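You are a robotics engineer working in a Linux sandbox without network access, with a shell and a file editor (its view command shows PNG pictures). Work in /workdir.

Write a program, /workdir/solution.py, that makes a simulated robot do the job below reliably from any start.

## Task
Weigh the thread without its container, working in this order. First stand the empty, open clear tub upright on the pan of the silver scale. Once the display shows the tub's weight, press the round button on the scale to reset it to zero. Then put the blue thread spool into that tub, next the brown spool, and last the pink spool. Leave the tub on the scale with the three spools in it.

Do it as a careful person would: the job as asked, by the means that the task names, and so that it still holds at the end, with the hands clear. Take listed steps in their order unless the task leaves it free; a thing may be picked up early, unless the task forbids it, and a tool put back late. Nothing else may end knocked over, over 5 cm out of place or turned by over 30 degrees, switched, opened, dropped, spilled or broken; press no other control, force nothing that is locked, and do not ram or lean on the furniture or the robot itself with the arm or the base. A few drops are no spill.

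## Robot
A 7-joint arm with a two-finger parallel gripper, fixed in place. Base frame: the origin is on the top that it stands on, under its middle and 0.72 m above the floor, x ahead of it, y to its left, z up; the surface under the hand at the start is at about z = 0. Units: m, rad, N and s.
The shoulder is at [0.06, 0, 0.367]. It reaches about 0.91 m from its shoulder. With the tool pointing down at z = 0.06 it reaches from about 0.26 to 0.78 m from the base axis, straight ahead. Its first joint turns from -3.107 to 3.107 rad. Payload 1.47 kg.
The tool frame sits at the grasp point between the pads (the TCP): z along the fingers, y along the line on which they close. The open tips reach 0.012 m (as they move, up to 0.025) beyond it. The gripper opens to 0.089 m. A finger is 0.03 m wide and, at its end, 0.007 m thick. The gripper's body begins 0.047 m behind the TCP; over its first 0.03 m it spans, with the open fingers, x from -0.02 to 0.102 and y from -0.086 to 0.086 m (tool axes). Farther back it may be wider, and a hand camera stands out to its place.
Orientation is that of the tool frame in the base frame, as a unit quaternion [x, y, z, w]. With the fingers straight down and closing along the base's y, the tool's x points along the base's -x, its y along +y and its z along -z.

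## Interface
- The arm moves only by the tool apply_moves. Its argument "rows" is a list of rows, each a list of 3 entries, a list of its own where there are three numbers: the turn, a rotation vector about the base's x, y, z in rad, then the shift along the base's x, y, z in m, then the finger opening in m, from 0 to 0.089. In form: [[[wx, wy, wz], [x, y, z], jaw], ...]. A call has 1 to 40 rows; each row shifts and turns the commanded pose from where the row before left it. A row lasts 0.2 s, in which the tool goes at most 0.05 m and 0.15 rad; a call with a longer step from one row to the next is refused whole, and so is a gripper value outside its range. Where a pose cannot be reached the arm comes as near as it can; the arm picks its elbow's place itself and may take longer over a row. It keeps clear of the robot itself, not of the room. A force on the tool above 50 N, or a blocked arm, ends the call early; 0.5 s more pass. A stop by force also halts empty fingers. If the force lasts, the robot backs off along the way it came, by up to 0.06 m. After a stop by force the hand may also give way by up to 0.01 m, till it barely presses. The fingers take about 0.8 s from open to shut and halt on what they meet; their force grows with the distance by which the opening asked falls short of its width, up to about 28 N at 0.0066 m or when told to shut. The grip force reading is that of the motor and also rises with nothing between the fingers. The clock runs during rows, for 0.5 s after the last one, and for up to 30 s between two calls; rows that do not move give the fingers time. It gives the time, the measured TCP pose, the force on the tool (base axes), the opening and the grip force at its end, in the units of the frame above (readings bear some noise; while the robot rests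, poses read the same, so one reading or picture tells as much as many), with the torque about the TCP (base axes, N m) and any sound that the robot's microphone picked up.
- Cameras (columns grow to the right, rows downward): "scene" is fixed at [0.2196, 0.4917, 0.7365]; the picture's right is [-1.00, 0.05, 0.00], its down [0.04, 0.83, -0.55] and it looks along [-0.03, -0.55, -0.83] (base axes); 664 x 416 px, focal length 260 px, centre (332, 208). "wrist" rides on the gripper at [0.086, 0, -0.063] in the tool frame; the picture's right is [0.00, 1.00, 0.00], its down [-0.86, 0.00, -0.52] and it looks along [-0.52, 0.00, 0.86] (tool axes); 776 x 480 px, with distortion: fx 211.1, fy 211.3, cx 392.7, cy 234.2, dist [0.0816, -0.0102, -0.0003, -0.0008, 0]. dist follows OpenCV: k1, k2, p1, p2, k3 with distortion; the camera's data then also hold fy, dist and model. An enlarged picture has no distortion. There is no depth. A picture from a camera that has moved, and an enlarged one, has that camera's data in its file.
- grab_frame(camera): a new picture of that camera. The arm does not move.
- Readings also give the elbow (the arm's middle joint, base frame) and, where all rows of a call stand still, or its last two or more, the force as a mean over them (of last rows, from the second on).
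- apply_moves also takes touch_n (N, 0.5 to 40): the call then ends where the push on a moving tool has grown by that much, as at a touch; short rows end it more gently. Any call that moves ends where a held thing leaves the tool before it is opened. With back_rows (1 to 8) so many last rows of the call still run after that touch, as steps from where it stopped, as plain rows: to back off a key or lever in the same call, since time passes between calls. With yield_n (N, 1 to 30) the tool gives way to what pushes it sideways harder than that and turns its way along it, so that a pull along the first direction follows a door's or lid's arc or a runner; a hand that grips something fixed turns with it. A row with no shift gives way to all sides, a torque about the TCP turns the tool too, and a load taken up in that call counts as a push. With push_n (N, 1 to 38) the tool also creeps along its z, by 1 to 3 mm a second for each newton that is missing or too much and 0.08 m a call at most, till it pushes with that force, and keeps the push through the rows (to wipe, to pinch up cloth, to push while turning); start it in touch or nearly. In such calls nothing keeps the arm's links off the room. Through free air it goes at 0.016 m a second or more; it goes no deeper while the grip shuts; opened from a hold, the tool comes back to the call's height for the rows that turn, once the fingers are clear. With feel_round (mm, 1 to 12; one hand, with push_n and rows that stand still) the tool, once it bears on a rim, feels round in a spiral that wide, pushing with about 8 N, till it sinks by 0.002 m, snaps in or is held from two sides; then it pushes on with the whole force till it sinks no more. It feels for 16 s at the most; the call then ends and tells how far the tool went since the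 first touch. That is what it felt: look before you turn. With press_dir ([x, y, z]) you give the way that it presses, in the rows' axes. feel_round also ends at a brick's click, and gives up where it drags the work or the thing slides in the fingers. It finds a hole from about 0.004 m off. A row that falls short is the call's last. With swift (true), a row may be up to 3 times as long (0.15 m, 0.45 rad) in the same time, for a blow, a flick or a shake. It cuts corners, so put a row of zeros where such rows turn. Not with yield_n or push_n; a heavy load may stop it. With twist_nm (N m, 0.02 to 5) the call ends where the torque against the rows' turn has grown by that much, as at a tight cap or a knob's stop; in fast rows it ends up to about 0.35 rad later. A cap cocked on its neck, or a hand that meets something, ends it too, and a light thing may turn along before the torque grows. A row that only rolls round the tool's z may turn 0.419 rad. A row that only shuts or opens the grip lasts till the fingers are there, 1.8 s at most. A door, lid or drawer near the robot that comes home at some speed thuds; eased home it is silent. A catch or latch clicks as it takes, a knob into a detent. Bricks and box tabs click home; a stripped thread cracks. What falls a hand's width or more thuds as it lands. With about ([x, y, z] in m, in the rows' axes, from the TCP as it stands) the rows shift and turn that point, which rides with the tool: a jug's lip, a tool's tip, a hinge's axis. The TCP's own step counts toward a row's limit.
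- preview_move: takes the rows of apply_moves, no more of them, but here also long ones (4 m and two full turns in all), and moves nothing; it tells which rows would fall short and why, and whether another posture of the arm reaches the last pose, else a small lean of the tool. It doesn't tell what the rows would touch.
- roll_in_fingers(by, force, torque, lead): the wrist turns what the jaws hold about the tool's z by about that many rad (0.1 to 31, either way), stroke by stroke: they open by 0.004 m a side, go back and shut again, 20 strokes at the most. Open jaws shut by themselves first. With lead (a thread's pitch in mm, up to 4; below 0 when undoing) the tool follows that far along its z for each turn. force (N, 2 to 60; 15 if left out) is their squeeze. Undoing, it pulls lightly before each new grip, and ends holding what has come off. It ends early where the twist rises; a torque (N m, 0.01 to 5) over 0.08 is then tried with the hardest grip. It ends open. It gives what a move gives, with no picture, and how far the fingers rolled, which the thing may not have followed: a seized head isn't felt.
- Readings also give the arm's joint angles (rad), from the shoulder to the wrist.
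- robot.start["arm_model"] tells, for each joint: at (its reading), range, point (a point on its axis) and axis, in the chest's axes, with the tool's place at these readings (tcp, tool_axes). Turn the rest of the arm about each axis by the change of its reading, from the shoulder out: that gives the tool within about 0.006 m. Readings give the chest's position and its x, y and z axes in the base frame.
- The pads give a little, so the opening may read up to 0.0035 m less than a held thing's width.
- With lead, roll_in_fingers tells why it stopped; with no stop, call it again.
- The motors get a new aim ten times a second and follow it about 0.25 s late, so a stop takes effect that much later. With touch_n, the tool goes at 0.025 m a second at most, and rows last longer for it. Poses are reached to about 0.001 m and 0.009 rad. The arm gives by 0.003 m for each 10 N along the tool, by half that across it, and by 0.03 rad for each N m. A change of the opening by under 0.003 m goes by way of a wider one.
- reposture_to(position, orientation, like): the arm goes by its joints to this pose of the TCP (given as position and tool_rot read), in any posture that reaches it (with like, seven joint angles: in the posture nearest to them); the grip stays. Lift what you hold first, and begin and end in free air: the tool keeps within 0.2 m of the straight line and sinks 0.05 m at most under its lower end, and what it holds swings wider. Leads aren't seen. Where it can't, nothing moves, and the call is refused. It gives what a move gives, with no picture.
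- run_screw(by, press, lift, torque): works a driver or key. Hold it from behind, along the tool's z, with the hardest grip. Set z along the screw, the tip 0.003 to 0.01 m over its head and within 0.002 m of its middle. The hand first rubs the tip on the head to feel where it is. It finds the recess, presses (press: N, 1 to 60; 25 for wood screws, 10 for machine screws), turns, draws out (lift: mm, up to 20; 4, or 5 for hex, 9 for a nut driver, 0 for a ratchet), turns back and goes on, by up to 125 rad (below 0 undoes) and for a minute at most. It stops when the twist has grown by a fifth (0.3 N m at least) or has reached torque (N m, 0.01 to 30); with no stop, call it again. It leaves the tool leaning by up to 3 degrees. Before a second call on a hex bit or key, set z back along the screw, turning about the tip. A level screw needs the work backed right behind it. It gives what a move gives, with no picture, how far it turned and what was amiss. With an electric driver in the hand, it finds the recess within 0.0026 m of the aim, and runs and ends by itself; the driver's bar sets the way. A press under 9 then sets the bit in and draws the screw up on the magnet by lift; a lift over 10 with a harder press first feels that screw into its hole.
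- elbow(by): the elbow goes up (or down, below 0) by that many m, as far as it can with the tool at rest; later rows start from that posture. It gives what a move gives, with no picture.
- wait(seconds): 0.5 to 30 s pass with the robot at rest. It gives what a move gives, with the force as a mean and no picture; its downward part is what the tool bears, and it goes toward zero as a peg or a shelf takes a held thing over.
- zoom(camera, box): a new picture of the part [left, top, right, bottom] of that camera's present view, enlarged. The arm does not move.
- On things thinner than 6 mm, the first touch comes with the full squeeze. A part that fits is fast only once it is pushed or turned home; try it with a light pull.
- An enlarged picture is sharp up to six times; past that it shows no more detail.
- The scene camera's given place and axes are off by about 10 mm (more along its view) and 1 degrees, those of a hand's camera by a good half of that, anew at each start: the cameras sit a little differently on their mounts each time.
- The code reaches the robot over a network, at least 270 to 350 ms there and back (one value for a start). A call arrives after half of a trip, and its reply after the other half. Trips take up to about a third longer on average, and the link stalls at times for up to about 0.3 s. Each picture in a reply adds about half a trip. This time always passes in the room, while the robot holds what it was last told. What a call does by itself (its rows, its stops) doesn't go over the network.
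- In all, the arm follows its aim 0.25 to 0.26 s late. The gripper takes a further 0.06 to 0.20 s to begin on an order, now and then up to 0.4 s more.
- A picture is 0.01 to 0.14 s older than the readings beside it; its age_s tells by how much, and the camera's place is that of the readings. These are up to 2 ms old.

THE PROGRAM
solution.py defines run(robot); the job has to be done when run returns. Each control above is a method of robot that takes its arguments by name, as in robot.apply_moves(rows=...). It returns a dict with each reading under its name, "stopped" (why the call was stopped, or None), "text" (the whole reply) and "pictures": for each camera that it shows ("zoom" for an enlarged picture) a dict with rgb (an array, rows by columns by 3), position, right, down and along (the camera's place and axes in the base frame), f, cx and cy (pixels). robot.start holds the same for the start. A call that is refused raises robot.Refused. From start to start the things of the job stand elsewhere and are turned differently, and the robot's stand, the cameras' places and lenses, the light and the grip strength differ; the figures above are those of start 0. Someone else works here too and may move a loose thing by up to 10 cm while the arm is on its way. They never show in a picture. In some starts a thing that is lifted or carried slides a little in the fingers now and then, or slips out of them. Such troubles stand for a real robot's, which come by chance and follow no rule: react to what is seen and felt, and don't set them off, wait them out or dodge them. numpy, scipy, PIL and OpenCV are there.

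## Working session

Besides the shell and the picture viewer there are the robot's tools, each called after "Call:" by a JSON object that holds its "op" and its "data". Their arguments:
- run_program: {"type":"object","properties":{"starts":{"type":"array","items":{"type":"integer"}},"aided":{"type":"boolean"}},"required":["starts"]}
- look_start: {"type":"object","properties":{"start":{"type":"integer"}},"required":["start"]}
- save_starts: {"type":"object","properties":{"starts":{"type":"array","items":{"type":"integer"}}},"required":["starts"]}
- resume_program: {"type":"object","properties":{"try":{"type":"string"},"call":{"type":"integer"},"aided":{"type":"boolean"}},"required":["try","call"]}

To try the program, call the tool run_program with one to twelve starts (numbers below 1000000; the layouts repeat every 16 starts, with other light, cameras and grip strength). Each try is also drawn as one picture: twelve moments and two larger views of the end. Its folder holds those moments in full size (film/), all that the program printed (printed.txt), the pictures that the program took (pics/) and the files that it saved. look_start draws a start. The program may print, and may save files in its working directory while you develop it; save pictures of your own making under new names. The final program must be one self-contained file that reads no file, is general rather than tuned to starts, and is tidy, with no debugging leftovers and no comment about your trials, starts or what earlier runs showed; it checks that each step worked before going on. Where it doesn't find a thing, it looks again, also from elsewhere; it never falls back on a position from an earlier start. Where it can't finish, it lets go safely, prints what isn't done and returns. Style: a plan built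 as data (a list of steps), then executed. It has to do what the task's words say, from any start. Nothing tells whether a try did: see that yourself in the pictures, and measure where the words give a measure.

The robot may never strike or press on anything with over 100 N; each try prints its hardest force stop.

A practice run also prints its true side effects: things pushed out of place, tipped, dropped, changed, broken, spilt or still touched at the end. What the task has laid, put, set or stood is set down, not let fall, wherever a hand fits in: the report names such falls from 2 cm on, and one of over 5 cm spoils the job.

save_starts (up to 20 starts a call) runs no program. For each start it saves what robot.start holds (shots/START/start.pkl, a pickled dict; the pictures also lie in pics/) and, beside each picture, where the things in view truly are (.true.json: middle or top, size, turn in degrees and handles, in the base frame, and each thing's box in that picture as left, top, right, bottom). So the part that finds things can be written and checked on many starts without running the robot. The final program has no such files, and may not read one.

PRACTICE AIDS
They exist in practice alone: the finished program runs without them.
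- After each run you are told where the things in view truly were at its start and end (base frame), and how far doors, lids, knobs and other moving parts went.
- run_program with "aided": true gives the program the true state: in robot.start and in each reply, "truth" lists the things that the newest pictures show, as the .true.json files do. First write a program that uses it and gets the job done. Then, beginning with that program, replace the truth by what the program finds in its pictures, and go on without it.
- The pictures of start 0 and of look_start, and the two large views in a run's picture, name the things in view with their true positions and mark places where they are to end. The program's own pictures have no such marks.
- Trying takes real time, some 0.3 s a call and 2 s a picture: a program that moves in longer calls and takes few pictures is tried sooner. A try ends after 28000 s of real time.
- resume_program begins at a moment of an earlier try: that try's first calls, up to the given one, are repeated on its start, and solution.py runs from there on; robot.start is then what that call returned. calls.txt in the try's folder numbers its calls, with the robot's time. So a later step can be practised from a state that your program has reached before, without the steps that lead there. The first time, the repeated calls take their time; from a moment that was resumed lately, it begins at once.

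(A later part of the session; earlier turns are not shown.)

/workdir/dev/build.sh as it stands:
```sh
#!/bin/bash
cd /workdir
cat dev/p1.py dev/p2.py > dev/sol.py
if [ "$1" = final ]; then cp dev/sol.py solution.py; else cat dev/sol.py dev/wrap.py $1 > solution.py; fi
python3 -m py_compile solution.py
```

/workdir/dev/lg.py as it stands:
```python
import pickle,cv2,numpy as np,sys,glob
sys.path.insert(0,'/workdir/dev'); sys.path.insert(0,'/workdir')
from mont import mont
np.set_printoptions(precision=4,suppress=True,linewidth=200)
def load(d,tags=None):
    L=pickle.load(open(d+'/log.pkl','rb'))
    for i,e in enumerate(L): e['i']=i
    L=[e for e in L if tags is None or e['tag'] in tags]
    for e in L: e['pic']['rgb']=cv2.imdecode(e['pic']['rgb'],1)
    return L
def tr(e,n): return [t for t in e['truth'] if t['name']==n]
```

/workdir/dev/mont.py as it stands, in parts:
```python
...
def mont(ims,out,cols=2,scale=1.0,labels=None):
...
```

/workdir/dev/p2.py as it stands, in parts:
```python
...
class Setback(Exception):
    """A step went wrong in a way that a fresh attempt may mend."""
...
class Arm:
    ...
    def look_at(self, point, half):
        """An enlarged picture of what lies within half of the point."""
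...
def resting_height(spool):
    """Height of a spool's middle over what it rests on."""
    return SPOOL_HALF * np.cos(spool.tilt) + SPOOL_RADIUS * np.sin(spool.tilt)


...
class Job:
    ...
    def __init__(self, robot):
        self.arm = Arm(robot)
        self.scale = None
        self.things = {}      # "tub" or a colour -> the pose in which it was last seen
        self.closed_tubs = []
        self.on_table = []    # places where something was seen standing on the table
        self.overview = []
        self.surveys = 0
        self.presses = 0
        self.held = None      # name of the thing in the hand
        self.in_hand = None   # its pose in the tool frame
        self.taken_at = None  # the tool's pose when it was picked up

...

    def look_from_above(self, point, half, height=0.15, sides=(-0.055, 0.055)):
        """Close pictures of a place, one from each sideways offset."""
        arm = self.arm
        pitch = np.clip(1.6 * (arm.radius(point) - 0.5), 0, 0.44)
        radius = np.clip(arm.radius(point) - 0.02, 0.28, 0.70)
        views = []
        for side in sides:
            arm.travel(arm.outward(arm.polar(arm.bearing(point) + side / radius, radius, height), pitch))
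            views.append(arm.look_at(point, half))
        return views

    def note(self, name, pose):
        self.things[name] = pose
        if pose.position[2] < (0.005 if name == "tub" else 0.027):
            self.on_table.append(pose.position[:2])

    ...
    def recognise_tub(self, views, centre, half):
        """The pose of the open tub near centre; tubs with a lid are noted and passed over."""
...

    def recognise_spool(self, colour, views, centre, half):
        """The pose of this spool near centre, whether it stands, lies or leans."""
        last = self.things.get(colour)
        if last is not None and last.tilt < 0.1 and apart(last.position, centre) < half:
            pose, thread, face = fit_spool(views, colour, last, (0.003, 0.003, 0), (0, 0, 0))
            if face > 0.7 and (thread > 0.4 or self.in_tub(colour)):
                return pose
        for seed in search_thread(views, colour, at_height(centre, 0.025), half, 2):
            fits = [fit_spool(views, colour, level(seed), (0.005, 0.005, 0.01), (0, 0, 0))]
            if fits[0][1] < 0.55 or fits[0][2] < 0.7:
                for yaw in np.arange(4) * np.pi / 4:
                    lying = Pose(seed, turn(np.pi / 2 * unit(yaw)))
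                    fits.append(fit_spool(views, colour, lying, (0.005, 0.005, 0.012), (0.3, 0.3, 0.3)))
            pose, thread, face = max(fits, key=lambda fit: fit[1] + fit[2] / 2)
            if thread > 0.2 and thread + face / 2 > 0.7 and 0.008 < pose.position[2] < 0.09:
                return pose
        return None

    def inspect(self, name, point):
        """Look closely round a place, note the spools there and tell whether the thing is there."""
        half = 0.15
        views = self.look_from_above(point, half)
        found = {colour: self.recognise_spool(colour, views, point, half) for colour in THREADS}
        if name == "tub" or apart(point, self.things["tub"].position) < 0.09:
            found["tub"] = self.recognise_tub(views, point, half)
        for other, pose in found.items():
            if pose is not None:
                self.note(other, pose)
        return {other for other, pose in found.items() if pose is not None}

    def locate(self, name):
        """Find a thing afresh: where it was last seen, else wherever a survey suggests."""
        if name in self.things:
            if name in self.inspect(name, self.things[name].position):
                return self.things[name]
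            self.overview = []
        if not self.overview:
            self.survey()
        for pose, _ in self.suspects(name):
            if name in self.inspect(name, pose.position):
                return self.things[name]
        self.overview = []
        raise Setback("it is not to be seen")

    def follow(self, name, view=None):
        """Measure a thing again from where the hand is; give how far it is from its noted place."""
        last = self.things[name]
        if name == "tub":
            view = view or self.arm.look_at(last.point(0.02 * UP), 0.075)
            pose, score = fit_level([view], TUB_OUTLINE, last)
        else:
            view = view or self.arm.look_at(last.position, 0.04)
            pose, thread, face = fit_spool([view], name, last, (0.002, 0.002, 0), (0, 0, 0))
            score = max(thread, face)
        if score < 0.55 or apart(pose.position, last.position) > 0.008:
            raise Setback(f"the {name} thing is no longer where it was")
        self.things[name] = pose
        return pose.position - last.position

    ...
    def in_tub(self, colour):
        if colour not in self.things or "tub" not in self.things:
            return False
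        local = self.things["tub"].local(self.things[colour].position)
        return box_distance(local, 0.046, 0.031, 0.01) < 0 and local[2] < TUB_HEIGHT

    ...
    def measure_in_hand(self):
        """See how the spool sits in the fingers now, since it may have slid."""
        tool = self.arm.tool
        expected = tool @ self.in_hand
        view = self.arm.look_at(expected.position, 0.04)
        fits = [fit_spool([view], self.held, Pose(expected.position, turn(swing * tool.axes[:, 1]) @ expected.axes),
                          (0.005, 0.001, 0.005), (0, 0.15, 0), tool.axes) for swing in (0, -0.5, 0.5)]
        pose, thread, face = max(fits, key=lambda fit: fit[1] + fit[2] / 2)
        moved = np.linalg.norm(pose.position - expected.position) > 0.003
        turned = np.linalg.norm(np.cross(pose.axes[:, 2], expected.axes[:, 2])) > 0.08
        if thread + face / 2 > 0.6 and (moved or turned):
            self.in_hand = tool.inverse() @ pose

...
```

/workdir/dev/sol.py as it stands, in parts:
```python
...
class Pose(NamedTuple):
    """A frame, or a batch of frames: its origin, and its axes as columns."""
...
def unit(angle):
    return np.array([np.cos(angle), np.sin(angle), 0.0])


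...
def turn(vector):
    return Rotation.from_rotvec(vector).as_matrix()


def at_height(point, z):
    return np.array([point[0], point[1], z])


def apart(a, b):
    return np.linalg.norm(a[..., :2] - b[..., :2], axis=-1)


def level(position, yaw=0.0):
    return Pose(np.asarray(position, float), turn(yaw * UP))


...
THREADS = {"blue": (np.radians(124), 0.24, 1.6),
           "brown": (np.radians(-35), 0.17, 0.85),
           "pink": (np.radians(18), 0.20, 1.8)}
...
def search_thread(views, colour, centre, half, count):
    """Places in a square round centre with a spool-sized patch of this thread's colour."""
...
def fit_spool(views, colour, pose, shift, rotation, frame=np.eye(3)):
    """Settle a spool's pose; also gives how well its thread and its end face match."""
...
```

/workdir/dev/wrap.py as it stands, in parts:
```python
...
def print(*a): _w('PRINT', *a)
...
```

```bash
cd /workdir && sed -n 70,84p runs/005_start7/out.txt | cut -c1-200; echo; sed -n 232,300p runs/005_start7/out.txt | grep -v "fit_level\|blue, <\|pink, <" | cut -c1-200
```

```text
preview every row is in reach
 # tub_grasp () -> <[0.3106 0.0829 0.034 ] y35 t3>  0.0s
apply 63.3 7  [0.3108, 0.0835, 0.065] [35.  3.  0.] 0.0889 0.0 [ 0.   0.2  0.1  2.9 -0.7 -0.   0.2]  
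 # fit_level ((V13), arr(192, 6), <[0.3106 0.0829 0.    ] y35 t0>) -> (<[0.3101 0.0851 0.    ] y35 t0>, 0.993)  0.1s
 # follow (tub) -> [-0.0005  0.0022  0.    ] ERR [1.1 1.1 0. ] tilt 0 0.1s
apply 65.2 3  [0.3097, 0.0842, 0.0663] [35.  3.  0.] 0.0889 0.1 [ 0.   0.2  0.1  3.  -0.7 -0.   0.2]  
apply 68.6 13 2.5 [0.3083, 0.0849, 0.0348] [35.  3.  0.] 0.0889 0.1 [ 0.5  0.4 -0.3  2.9 -0.8 -0.2  0.3]  
 # fit_level ((V14), arr(192, 6), <[0.3101 0.0851 0.    ] y35 t0>) -> (<[0.3112 0.0837 0.    ] y35 t0>, 0.928)  0.1s
 # follow (tub) -> [ 0.0011 -0.0014  0.    ] ERR [ 2.2 -0.3  0. ] tilt 0 0.1s
apply 71.2 2  [0.309, 0.0849, 0.0361] [35.  3.  0.] 0.0762 9.3 [ 0.5  0.4 -0.3  2.9 -0.8 -0.2  0.3]  
apply 73.6 5  [0.3089, 0.0855, 0.0991] [35.  3.  0.] 0.0762 8.9 [ 1.1  0.4 -1.1  2.6 -2.2 -0.5  1.8]  
apply 77.6 25  [0.5922, 0.2486, 0.098] [30.  3.  0.] 0.0748 7.3 [ 0.6  1.5 -1.   0.5 -2.1 -1.4  2.8]  [('out of reach, approached as far as the arm can', 'row 15 (row 15: the arm is stretched; short b
PRINT stand the tub on the pan: the arm fell short of its aim
apply 83.0 23  [0.3095, 0.0858, 0.0609] [35.  3. -0.] 0.0748 6.8 [ 0.9  0.5 -0.9  2.7 -1.8 -0.4  1.4]  
apply 85.6 9 2.0 [0.3095, 0.0844, 0.04] [35.  3. -0.] 0.0748 7.3 [ 0.8  0.5 -0.7  2.7 -1.5 -0.3  1. ]  

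apply 223.1 6  [0.8966, 0.0756, 0.1166] [ 5. 48. -0.] 0.0273 27.3 [ 0.2  1.3 -0.1  1.   0.4  0.  -0.3]  
 # fit_spool ((V37), brown, <[0.899  0.0754 0.0947] y0 t0>) -> (<[0.8987 0.0749 0.0947] y-0 t1>, 0.000, 1.225)  0.1s
 # fit_spool ((V37), brown, <[0.899  0.0754 0.0947] y-1 t29>) -> (<[0.8987 0.0748 0.0948] y-0 t2>, 0.000, 1.217)  0.0s
 # fit_spool ((V37), brown, <[0.899  0.0754 0.0947] y-1 t29>) -> (<[0.9006 0.0748 0.0965] y-0 t3>, 0.000, 1.243)  0.0s
 # measure_in_hand () -> None <[-0.0148  0.0004  0.0163] y7 t48>ERR [ 1.  -0.6 -0.3] tilt 0 0.2s
 # free_spots () -> arr(68, 3)  0.2s
preview every row is in reach
apply 227.9 15  [0.7503, 0.0733, 0.0637] [ 6. 48.  0.] 0.0273 27.5 [-0.1  1.1  0.3  1.8  0.3 -0.5 -0.5]  
apply 230.3 8 2.0 [0.7521, 0.0742, 0.0476] [ 6. 48.  0.] 0.0273 27.6 [-0.1  1.1  0.3  1.7  0.3 -0.5 -0.5]  
apply 231.9 13 2.0 [0.7527, 0.0742, 0.0469] [ 6. 48.  0.] 0.0273 28.2 [-0.1  1.1  0.3  1.7  0.3 -0.5 -0.5] stopped in row 4: the force on the tool changed by 
 # touch_down (<[0.7516 0.0741 0.0434] y6 t48>) -> 0.003  0.0s
apply 233.5 2  [0.7516, 0.0745, 0.0467] [ 7. 49. -0.] 0.0518 0.0 [-0.1  1.1  0.3  1.7  0.3 -0.6 -0.4]  
apply 236.1 9  [0.7514, 0.0742, 0.1256] [ 7. 49. -0.] 0.0518 0.1 [-0.1  0.9  0.3  1.9  0.3 -0.5 -0.4]  
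 # stand_on_table () -> None  0.2s
apply 237.6 2  [0.7515, 0.0742, 0.1257] [ 7. 49. -0.] 0.0887 0.1 [-0.1  0.9  0.3  1.9  0.3 -0.5 -0.4]  
apply 239.6 6  [0.7513, 0.0746, 0.25] [ 7. 49. -0.] 0.0887 0.1 [ 0.1  0.6  0.1  1.9  0.4 -0.2 -0.4]  
preview every row is in reach
apply 242.6 8  [0.5376, 0.0498, 0.3391] [ 6. 48.  0.] 0.0887 0.0 [ 0.1 -0.3 -0.1  2.7 -0.6 -0.2  0.5]  
repos 245.1 0  [0.5371, 0.0516, 0.3401] [ 6. -0.  0.] 0.0887 0.1 [ 0.2  0.  -0.1  2.   0.   1.1 -0. ]  
apply 247.8 10  [0.7391, 0.0174, 0.1493] [ 1. 18. -0.] 0.0887 0.2 [ 0.   0.7 -0.   1.6  0.   0.5 -0. ]  
apply 250.1 5  [0.7264, 0.1254, 0.1503] [11. 18. -0.] 0.0887 0.1 [ 0.2  0.7  0.   1.6 -0.   0.5  0. ]  
 # recognise_spool (blue, (V38, V39), [0.755  0.0741 0.025 ]) -> None  0.1s
 # fit_spool ((V38, V39), brown, <[0.755  0.0741 0.025 ] y1 t0>) -> (<[0.755  0.0745 0.025 ] y1 t0>, 0.150, 0.776)  0.2s
 # fit_spool ((V38, V39), brown, <[0.761  0.0641 0.025 ] y0 t0>) -> (<[0.7539 0.0734 0.021 ] y0 t0>, 0.153, 1.214)  0.1s
 # fit_spool ((V38, V39), brown, <[0.761  0.0641 0.025 ] y0 t90>) -> (<[ 0.7526  0.0745 -0.0054] y-53 t79>, 0.049, 0.816)  0.1s
 # fit_spool ((V38, V39), brown, <[0.761  0.0641 0.025 ] y45 t90>) -> (<[0.7545 0.0694 0.0189] y28 t88>, 0.039, 0.760)  0.1s
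 # fit_spool ((V38, V39), brown, <[0.761  0.0641 0.025 ] y15 t90>) -> (<[ 0.7479  0.0716 -0.0197] y-105 t83>, 0.050, 0.804)  0.1s
 # fit_spool ((V38, V39), brown, <[0.761  0.0641 0.025 ] y-45 t90>) -> (<[ 0.7532  0.0741 -0.003 ] y-68 t79>, 0.048, 0.826)  0.1s
 # recognise_spool (brown, (V38, V39), [0.755  0.0741 0.025 ]) -> None  0.6s
 # recognise_spool (pink, (V38, V39), [0.755  0.0741 0.025 ]) -> <[0.6353 0.0355 0.0215] y0 t0> ERR [ 1.3 -1.5 -0.5] tilt 0 0.1s
 # inspect (brown, [0.755  0.0741 0.025 ]) -> {'pink'}  0.8s
apply 257.5 27  [0.2052, -0.3739, 0.2806] [-69.   9.  -0.] 0.0887 0.1 [-0.7 -0.3 -0.5  2.5 -0.2  0.8  0.2]  
apply 261.0 11  [0.5025, -0.3709, 0.2797] [-40.  23.   0.] 0.0887 0.0 [-0.4  0.2 -0.3  2.1  0.1  0.4 -0.1]  
apply 264.6 12  [0.7328, -0.1041, 0.2791] [-9. 31. -0.] 0.0887 0.1 [-0.1  0.4 -0.1  1.8  0.1  0.3 -0.1]  
apply 268.1 11  [0.7175, 0.2409, 0.2806] [20. 32.  0.] 0.0887 0.1 [ 0.3  0.5  0.1  1.7 -0.1  0.4  0. ]  
apply 271.2 9  [0.5184, 0.3866, 0.318] [40. 17.  0.] 0.0887 0.1 [ 0.5  0.2  0.2  1.9 -0.1  0.7  0.1]  
apply 274.6 11  [0.4688, 0.1037, 0.2825] [15.  9.  0.] 0.0887 0.0 [ 0.2 -0.2  0.   2.4  0.   0.8 -0. ]  
 # fit_spool ((V40, V41, V42, V43, V44), brown, <[0.746  0.07   0.0215] y0 t0>) -> (<[0.7531 0.0738 0.0215] y0 t0>, 0.428, 0.640)  0.3s
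 # fit_spool ((V40, V41, V42, V43, V44), brown, <[-0.042   0.434   0.0215] y0 t0>) -> (<[-0.0114  0.44    0.0511] y0 t0>, 0.466, 0.000)  0.1s
 # fit_spool ((V40, V41, V42, V43, V44), brown, <[ 0.63   -0.184   0.0215] y0 t0>) -> (<[ 0.6295 -0.1774  0.0351] y0 t0>, 0.074, 0.127)  0.2s
 # fit_spool ((V40, V41, V42, V43, V44), brown, <[ 0.442  -0.184   0.0215] y0 t0>) -> (<[ 0.4493 -0.1843  0.0127] y0 t0>, 0.124, 0.098)  0.1s
 # fit_spool ((V40, V41, V42, V43, V44), brown, <[ 0.348  -0.214   0.0215] y0 t0>) -> (<[ 0.3458 -0.2078  0.0294] y0 t0>, 0.131, 0.085)  0.1s
 # suspects (brown) -> ((<[0.7531 0.0738 0.0215] y0 t0>, 0.748))  1.3s
apply 279.4 11  [0.7362, 0.016, 0.1482] [ 1. 18. -0.] 0.0887 0.1 [ 0.1  0.7 -0.   1.6  0.1  0.5 -0. ]  
apply 281.6 5  [0.7261, 0.1272, 0.1511] [10. 18. -0.] 0.0887 0.1 [ 0.2  0.7 -0.   1.6  0.   0.5  0. ]  
 # recognise_spool (blue, (V46, V47), [0.7531 0.0738 0.0215]) -> None  0.1s
 # fit_spool ((V46, V47), brown, <[0.755  0.0741 0.025 ] y1 t0>) -> (<[0.755  0.0747 0.025 ] y1 t0>, 0.148, 0.761)  0.2s
 # fit_spool ((V46, V47), brown, <[0.7611 0.0638 0.025 ] y0 t0>) -> (<[0.7538 0.0734 0.0207] y0 t0>, 0.159, 1.214)  0.1s
 # fit_spool ((V46, V47), brown, <[0.7611 0.0638 0.025 ] y0 t90>) -> (<[0.7565 0.0702 0.0189] y42 t78>, 0.041, 0.730)  0.1s
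 # fit_spool ((V46, V47), brown, <[0.7611 0.0638 0.025 ] y45 t90>) -> (<[0.7568 0.0698 0.0037] y64 t86>, 0.047, 0.746)  0.1s
 # fit_spool ((V46, V47), brown, <[0.7611 0.0638 0.025 ] y15 t90>) -> (<[ 0.7533  0.0739 -0.0027] y-73 t79>, 0.048, 0.775)  0.1s
 # fit_spool ((V46, V47), brown, <[0.7611 0.0638 0.025 ] y-45 t90>) -> (<[0.7551 0.0731 0.0025] y-62 t81>, 0.046, 0.784)  0.1s
 # recognise_spool (brown, (V46, V47), [0.7531 0.0738 0.0215]) -> None  0.6s
 # recognise_spool (pink, (V46, V47), [0.7531 0.0738 0.0215]) -> <[0.6353 0.0355 0.0215] y0 t0> ERR [ 1.3 -1.5 -0.5] tilt 0 0.1s
 # inspect (brown, [0.7531 0.0738 0.0215]) -> {'pink'}  0.8s
PRINT put the brown spool into the tub: it is not to be seen
apply 283.9 1  [0.7262, 0.127, 0.1511] [10. 18. -0.] 0.0887 0.0 [ 0.2  0.7 -0.   1.6  0.   0.5  0. ]  
apply 285.9 6  [0.7016, 0.2742, 0.1501] [23. 21. -0.] 0.0887 0.0 [ 0.4  0.8  0.   1.6 -0.   0.4  0. ]  
apply 288.9 5  [0.6549, 0.369, 0.1517] [32. 21.  0.] 0.0887 0.1 [ 0.5  0.8  0.   1.6 -0.1  0.4  0. ]  
 # recognise_spool (blue, (V48, V49), [0.7026 0.3339 0.018 ]) -> <[0.6754 0.3207 0.0405] y17 t0> ERR [ 0.4 -1.3 -1.5] tilt 0 0.2s
 # recognise_spool (brown, (V48, V49), [0.7026 0.3339 0.018 ]) -> None  0.1s
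 # recognise_spool (pink, (V48, V49), [0.7026 0.3339 0.018 ]) -> None  0.1s
```

```bash
cd /workdir && cat > dev/show.py <<'E'
import sys
from lg import *
out=sys.argv[1]; cols=int(sys.argv[2]); sc=float(sys.argv[3]); ims=[];lab=[]
for a in sys.argv[4:]:
    d,ix=a.split(':'); L=load('runs/'+d)
    for i in ix.split(','):
        r=range(int(i.split('-')[0]),int(i.split('-')[-1])+1)
        for j in r:
            if j<len(L): ims.append(L[j]['pic']['rgb']); lab.append(f"{d} V{j} {L[j]['tag'].split('/')[-2]}")
mont(ims,out,cols,sc,lab)
E
cat dev/mont.py; python3 dev/show.py /tmp/a.png 3 0.7 005_start7:38,39,37 005_start13:38,39,42
```

```text
import sys
from PIL import Image, ImageDraw
def mont(ims,out,cols=2,scale=1.0,labels=None):
    ims=[Image.open(i) if isinstance(i,str) else Image.fromarray(i) for i in ims]
    ims=[i.convert('RGB').resize((int(i.width*scale),int(i.height*scale)),Image.LANCZOS) for i in ims]
    w=max(i.width for i in ims);h=max(i.height for i in ims)
    M=Image.new('RGB',(cols*w,-(-len(ims)//cols)*h))
    for i,im in enumerate(ims):
        if labels: ImageDraw.Draw(im).text((2,2),str(labels[i]),fill=(255,0,0))
        M.paste(im,((i%cols)*w,(i//cols)*h))
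    M.save(out)
if __name__=='__main__':
    mont(sys.argv[4:],sys.argv[1],int(sys.argv[2]),float(sys.argv[3]),[s.replace('runs/','').replace('/pics','').replace('.png','') for s in sys.argv[4:]])
```

View /tmp/a.png

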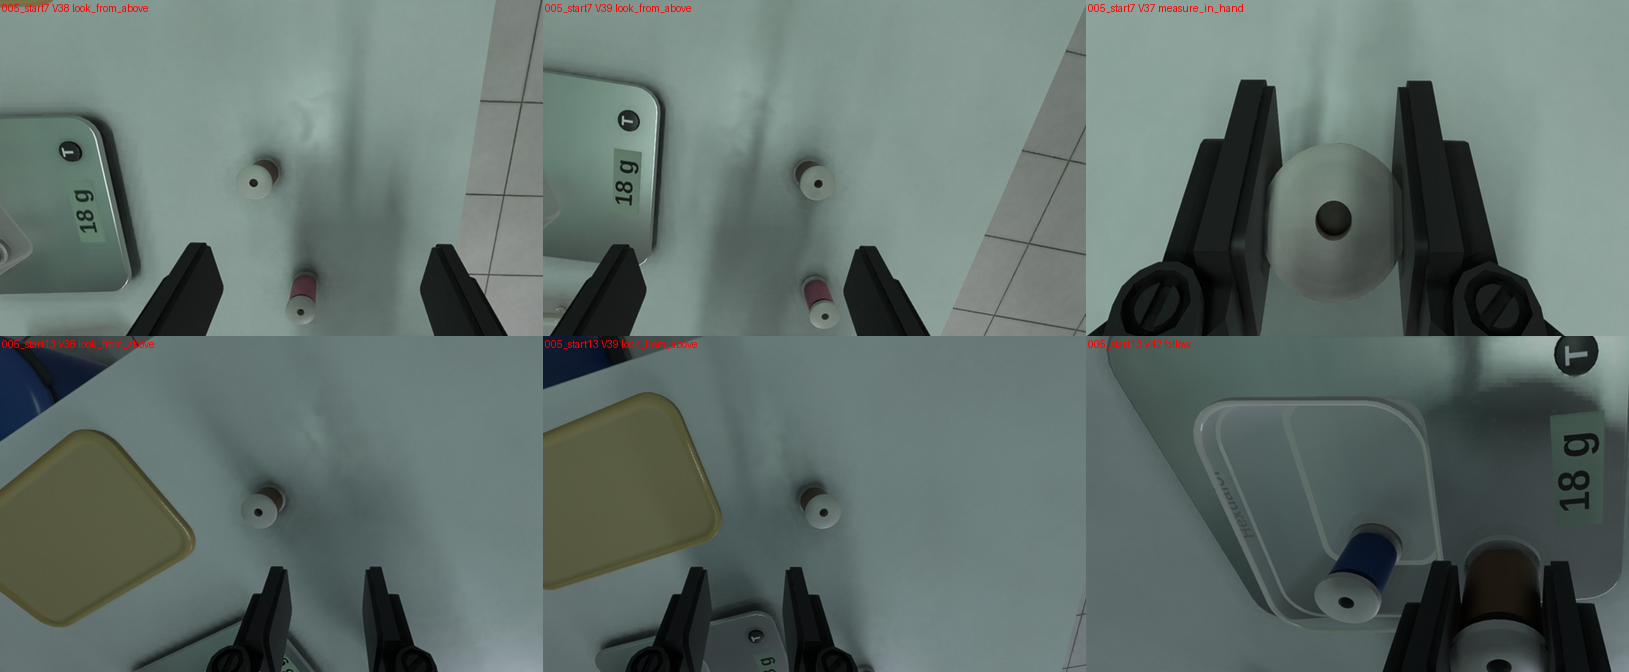

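```bash
cd /workdir && ls shots/0 shots/0/pics; python3 - <<'E'
import json,glob,numpy as np
for s in range(16):
    d={}
    for f in glob.glob(f'shots/{s}/pics/*.true.json'):
        j=json.load(open(f))
        j=j if isinstance(j,list) else j.get('things',j)
        for t in j: d[(t['name'],tuple(np.round(t.get('centre',t.get('top',[0,0,0])),2)))]=t
    print(s,[(k[0][:9],*[float(x) for x in k[1][:2]]) for k in d if k[0].startswith(('sorting','thread','digital','scale','kitchen')) or 'scale' in k[0] or 'cab' in k[0] or 'drawer' in k[0]])
print([k[0] for k in d])
E
python3 dev/mont.py /tmp/a.png 3 0.8 shots/{0,1,2,3,7,13}/pics/*scene.png
```

```text
shots/0:
pics
start.pkl

shots/0/pics:
000_scene.json
000_scene.png
000_scene.true.json
000_wrist.json
000_wrist.png
000_wrist.true.json
0 [('sorting t', 0.44, 0.11), ('scale pan', 0.33, 0.39), ('scale tar', 0.45, 0.36), ('thread sp', 0.61, 0.34), ('thread sp', 0.62, 0.44), ('thread sp', 0.49, 0.02), ('sorting t', 0.2, 0.11)]
1 [('sorting t', 0.26, -0.13), ('scale pan', 0.33, 0.32), ('scale tar', 0.45, 0.29), ('thread sp', 0.53, 0.18), ('thread sp', 0.58, 0.34), ('thread sp', 0.4, 0.02), ('sorting t', 0.2, 0.04), ('scale', 0.35, 0.3)]
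2 [('sorting t', 0.26, -0.29), ('scale pan', 0.33, 0.24), ('scale tar', 0.45, 0.22), ('thread sp', 0.43, 0.33), ('thread sp', 0.66, 0.32), ('thread sp', 0.43, 0.07), ('top left ', 0.06, 0.46), ('second le', 0.06, 0.46)]
3 [('sorting t', 0.24, -0.21), ('scale pan', 0.33, 0.24), ('scale tar', 0.45, 0.22), ('thread sp', 0.56, 0.17), ('thread sp', 0.64, 0.23), ('thread sp', 0.52, -0.05), ('sorting t', 0.2, -0.03), ('scale', 0.35, 0.23)]
4 [('sorting t', 0.47, -0.2), ('scale pan', 0.33, 0.24), ('scale tar', 0.45, 0.22), ('thread sp', 0.62, 0.19), ('thread sp', 0.66, 0.28), ('thread sp', 0.42, -0.09), ('scale', 0.35, 0.23), ('top secon', 0.13, 0.52), ('top left ', 0.06, 0.46), ('top third', 0.2, 0.59), ('second se', 0.13, 0.52), ('second le', 0.06, 0.46)]
5 [('sorting t', 0.42, -0.18), ('scale pan', 0.33, 0.24), ('scale tar', 0.45, 0.22), ('thread sp', 0.56, 0.28), ('thread sp', 0.68, 0.32), ('thread sp', 0.35, -0.05), ('scale', 0.35, 0.23), ('top secon', 0.13, 0.52)]
6 [('sorting t', 0.43, -0.15), ('scale pan', 0.33, 0.24), ('scale tar', 0.45, 0.22), ('thread sp', 0.55, 0.2), ('thread sp', 0.63, 0.26), ('thread sp', 0.54, 0.12)]
7 [('sorting t', 0.31, 0.08), ('scale pan', 0.71, 0.34), ('scale tar', 0.77, 0.24), ('thread sp', 0.82, 0.13), ('thread sp', 0.9, 0.08), ('thread sp', 0.63, 0.04)]
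8 [('sorting t', 0.28, -0.11), ('scale pan', 0.33, 0.32), ('scale tar', 0.45, 0.29), ('thread sp', 0.54, 0.26), ('thread sp', 0.6, 0.28), ('thread sp', 0.46, 0.12), ('scale', 0.35, 0.3), ('sorting t', 0.2, 0.04)]
9 [('sorting t', 0.49, -0.12), ('scale pan', 0.33, 0.32), ('scale tar', 0.45, 0.29), ('thread sp', 0.6, 0.29), ('thread sp', 0.65, 0.42), ('thread sp', 0.53, 0.16), ('sorting t', 0.2, 0.04), ('scale', 0.35, 0.3)]
10 [('sorting t', 0.6, -0.06), ('scale pan', 0.33, 0.24), ('scale tar', 0.45, 0.22), ('thread sp', 0.55, 0.19), ('thread sp', 0.66, 0.28), ('thread sp', 0.46, 0.03)]
11 [('sorting t', 0.32, -0.24), ('scale pan', 0.33, 0.24), ('scale tar', 0.45, 0.22), ('thread sp', 0.53, 0.23), ('thread sp', 0.66, 0.3), ('thread sp', 0.53, 0.1), ('top secon', 0.13, 0.52), ('top third', 0.2, 0.59), ('second se', 0.13, 0.52), ('second th', 0.2, 0.59)]
12 [('sorting t', 0.36, -0.1), ('scale pan', 0.33, 0.32), ('scale tar', 0.45, 0.29), ('thread sp', 0.54, 0.19), ('thread sp', 0.63, 0.31), ('thread sp', 0.46, 0.0), ('top secon', 0.13, 0.6), ('top third', 0.2, 0.66), ('top left ', 0.06, 0.53), ('second se', 0.13, 0.6)]
13 [('sorting t', 0.33, -0.14), ('scale pan', 0.33, 0.24), ('scale tar', 0.45, 0.22), ('thread sp', 0.52, 0.15), ('thread sp', 0.6, 0.25), ('thread sp', 0.45, 0.06), ('sorting t', 0.2, -0.03)]
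14 [('sorting t', 0.33, -0.1), ('scale pan', 0.33, 0.32), ('scale tar', 0.45, 0.29), ('thread sp', 0.48, 0.35), ('thread sp', 0.68, 0.26), ('thread sp', 0.45, -0.05), ('scale', 0.35, 0.3), ('sorting t', 0.2, 0.04)]
15 [('sorting t', 0.36, -0.16), ('scale pan', 0.33, 0.24), ('scale tar', 0.45, 0.22), ('thread sp', 0.54, 0.2), ('thread sp', 0.62, 0.23), ('thread sp', 0.54, 0.01), ('scale', 0.35, 0.23)]
['sorting tub', 'scale pan', 'scale tare button', 'thread spool', 'thread spool', 'thread spool', 'shirt button tub lid', 'shirt button tub', 'scale', '11 mm shirt button', '11 mm shirt button', '11 mm shirt button', '11 mm shirt button', '11 mm shirt button', '11 mm shirt button', '11 mm shirt button']
```

View /tmp/a.png

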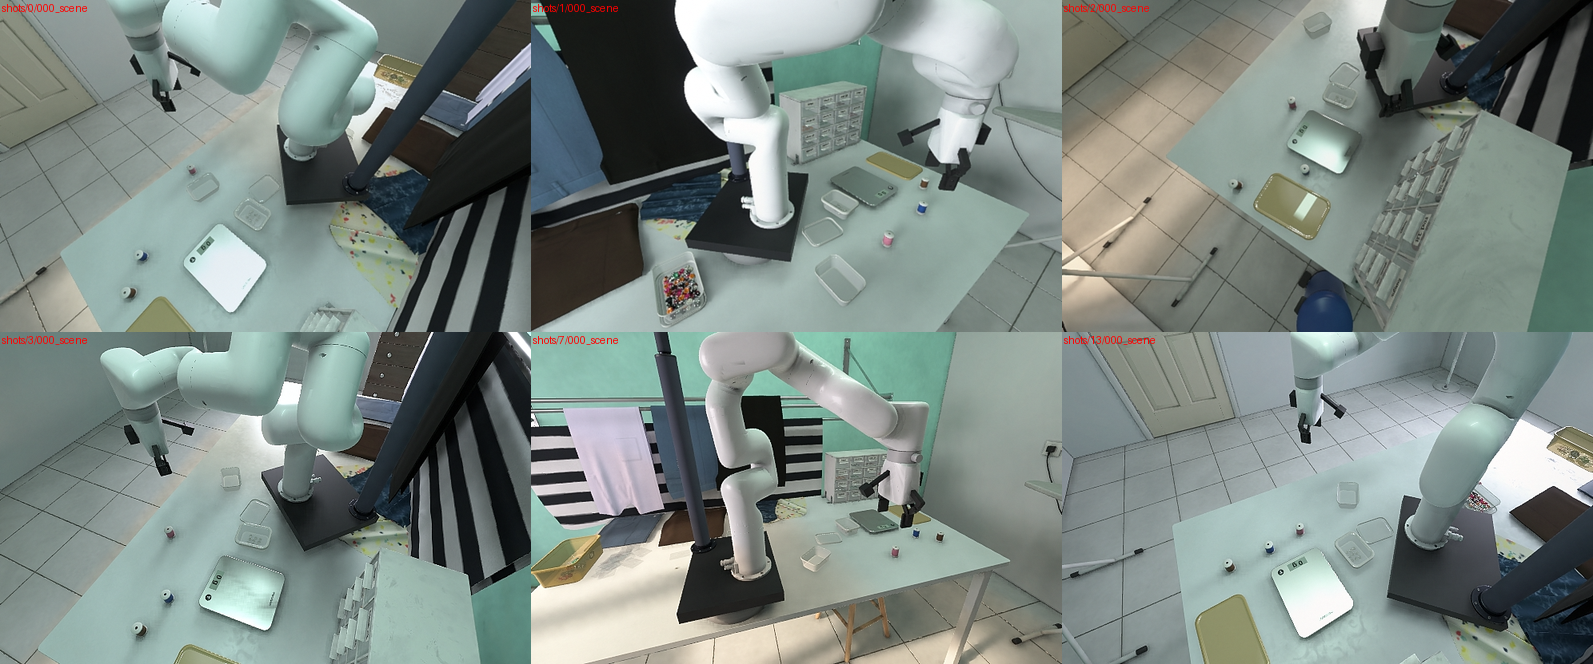

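```bash
cd /workdir && python3 - <<'E'
import re
p='dev/p2.py'; s=open(p).read()
def rep(a,b,n=1):
    global s
    assert s.count(a)==n,(a,s.count(a))
    s=s.replace(a,b)
rep("height=0.15, sides=(-0.055, 0.055))","height=0.135, sides=(-0.08, 0.08))")
rep("        self.overview = []\n        self.surveys = 0\n","        self.overview = []    # pictures of the whole table, as long as they are up to date\n        self.table_views = []\n        self.surveys = 0\n")
a=s.index("    def recognise_spool"); b=s.index("    def locate")
s=s[:a]+'''    def recognise_spool(self, colour, views, centre, half):
        """The pose of this spool near centre, whether it stands, lies or leans."""
        last = self.things.get(colour)
        if last is not None and last.tilt < 0.1 and apart(last.position, centre) < half:
            pose, thread, face = fit_spool(views, colour, last, (0.003, 0.003, 0), (0, 0, 0))
            if face > 0.8 and (thread > 0.3 or self.in_tub(colour)) or face > 0.5 and thread > 0.65:
                return pose
        fits = []
        for seed in search_thread(views, colour, at_height(centre, 0.025), half, 2):
            fits.append(fit_spool(views, colour, level(seed), (0.005, 0.005, 0.01), (0, 0, 0)))
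            if fits[-1][1] > 0.55 and fits[-1][2] > 0.7:
                break
            for yaw in np.arange(4) * np.pi / 4:
                lying = Pose(seed, turn(np.pi / 2 * unit(yaw)))
                fits.append(fit_spool(views, colour, lying, (0.005, 0.005, 0.012), (0.3, 0.3, 0.3)))
        for pose, thread, face in sorted(fits, key=lambda fit: -fit[1] - fit[2] / 2):
            support = pose.position[2] - resting_height(pose)
            if thread > 0.2 + 0.16 * pose.tilt and thread + face / 2 > 0.7 and -0.006 < support < 0.07:
                return pose
        return None

    def inspect(self, name, point):
        """Look closely for a thing and its neighbours round a place; give the names of those seen."""
        half = 0.15
        views = self.look_from_above(point, half)
        at_tub = name == "tub" or apart(point, self.things["tub"].position) < 0.09
        found = {"tub": self.recognise_tub(views, point, half)} if at_tub else {}
        for colour in THREADS:
            near = colour in self.things and apart(self.things[colour].position, point) < half
            if colour == name or near and (at_tub or not self.in_tub(colour)):
                found[colour] = self.recognise_spool(colour, views, point, half)
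        for other, pose in found.items():
            if pose is not None:
                self.note(other, pose)
        return {other for other, pose in found.items() if pose is not None}

'''+s[b:]
rep("def follow(self, name, view=None):","def follow(self, name):")
rep("view = view or self.arm.look_at(","view = self.arm.look_at(",2)
rep('raise Setback(f"the {name} thing is no longer where it was")','raise Setback(f"the {\'tub\' if name == \'tub\' else \'spool\'} is no longer where it was")')
open(p,'w').write(s)
E
dev/build.sh
```

```text
(no output)
```

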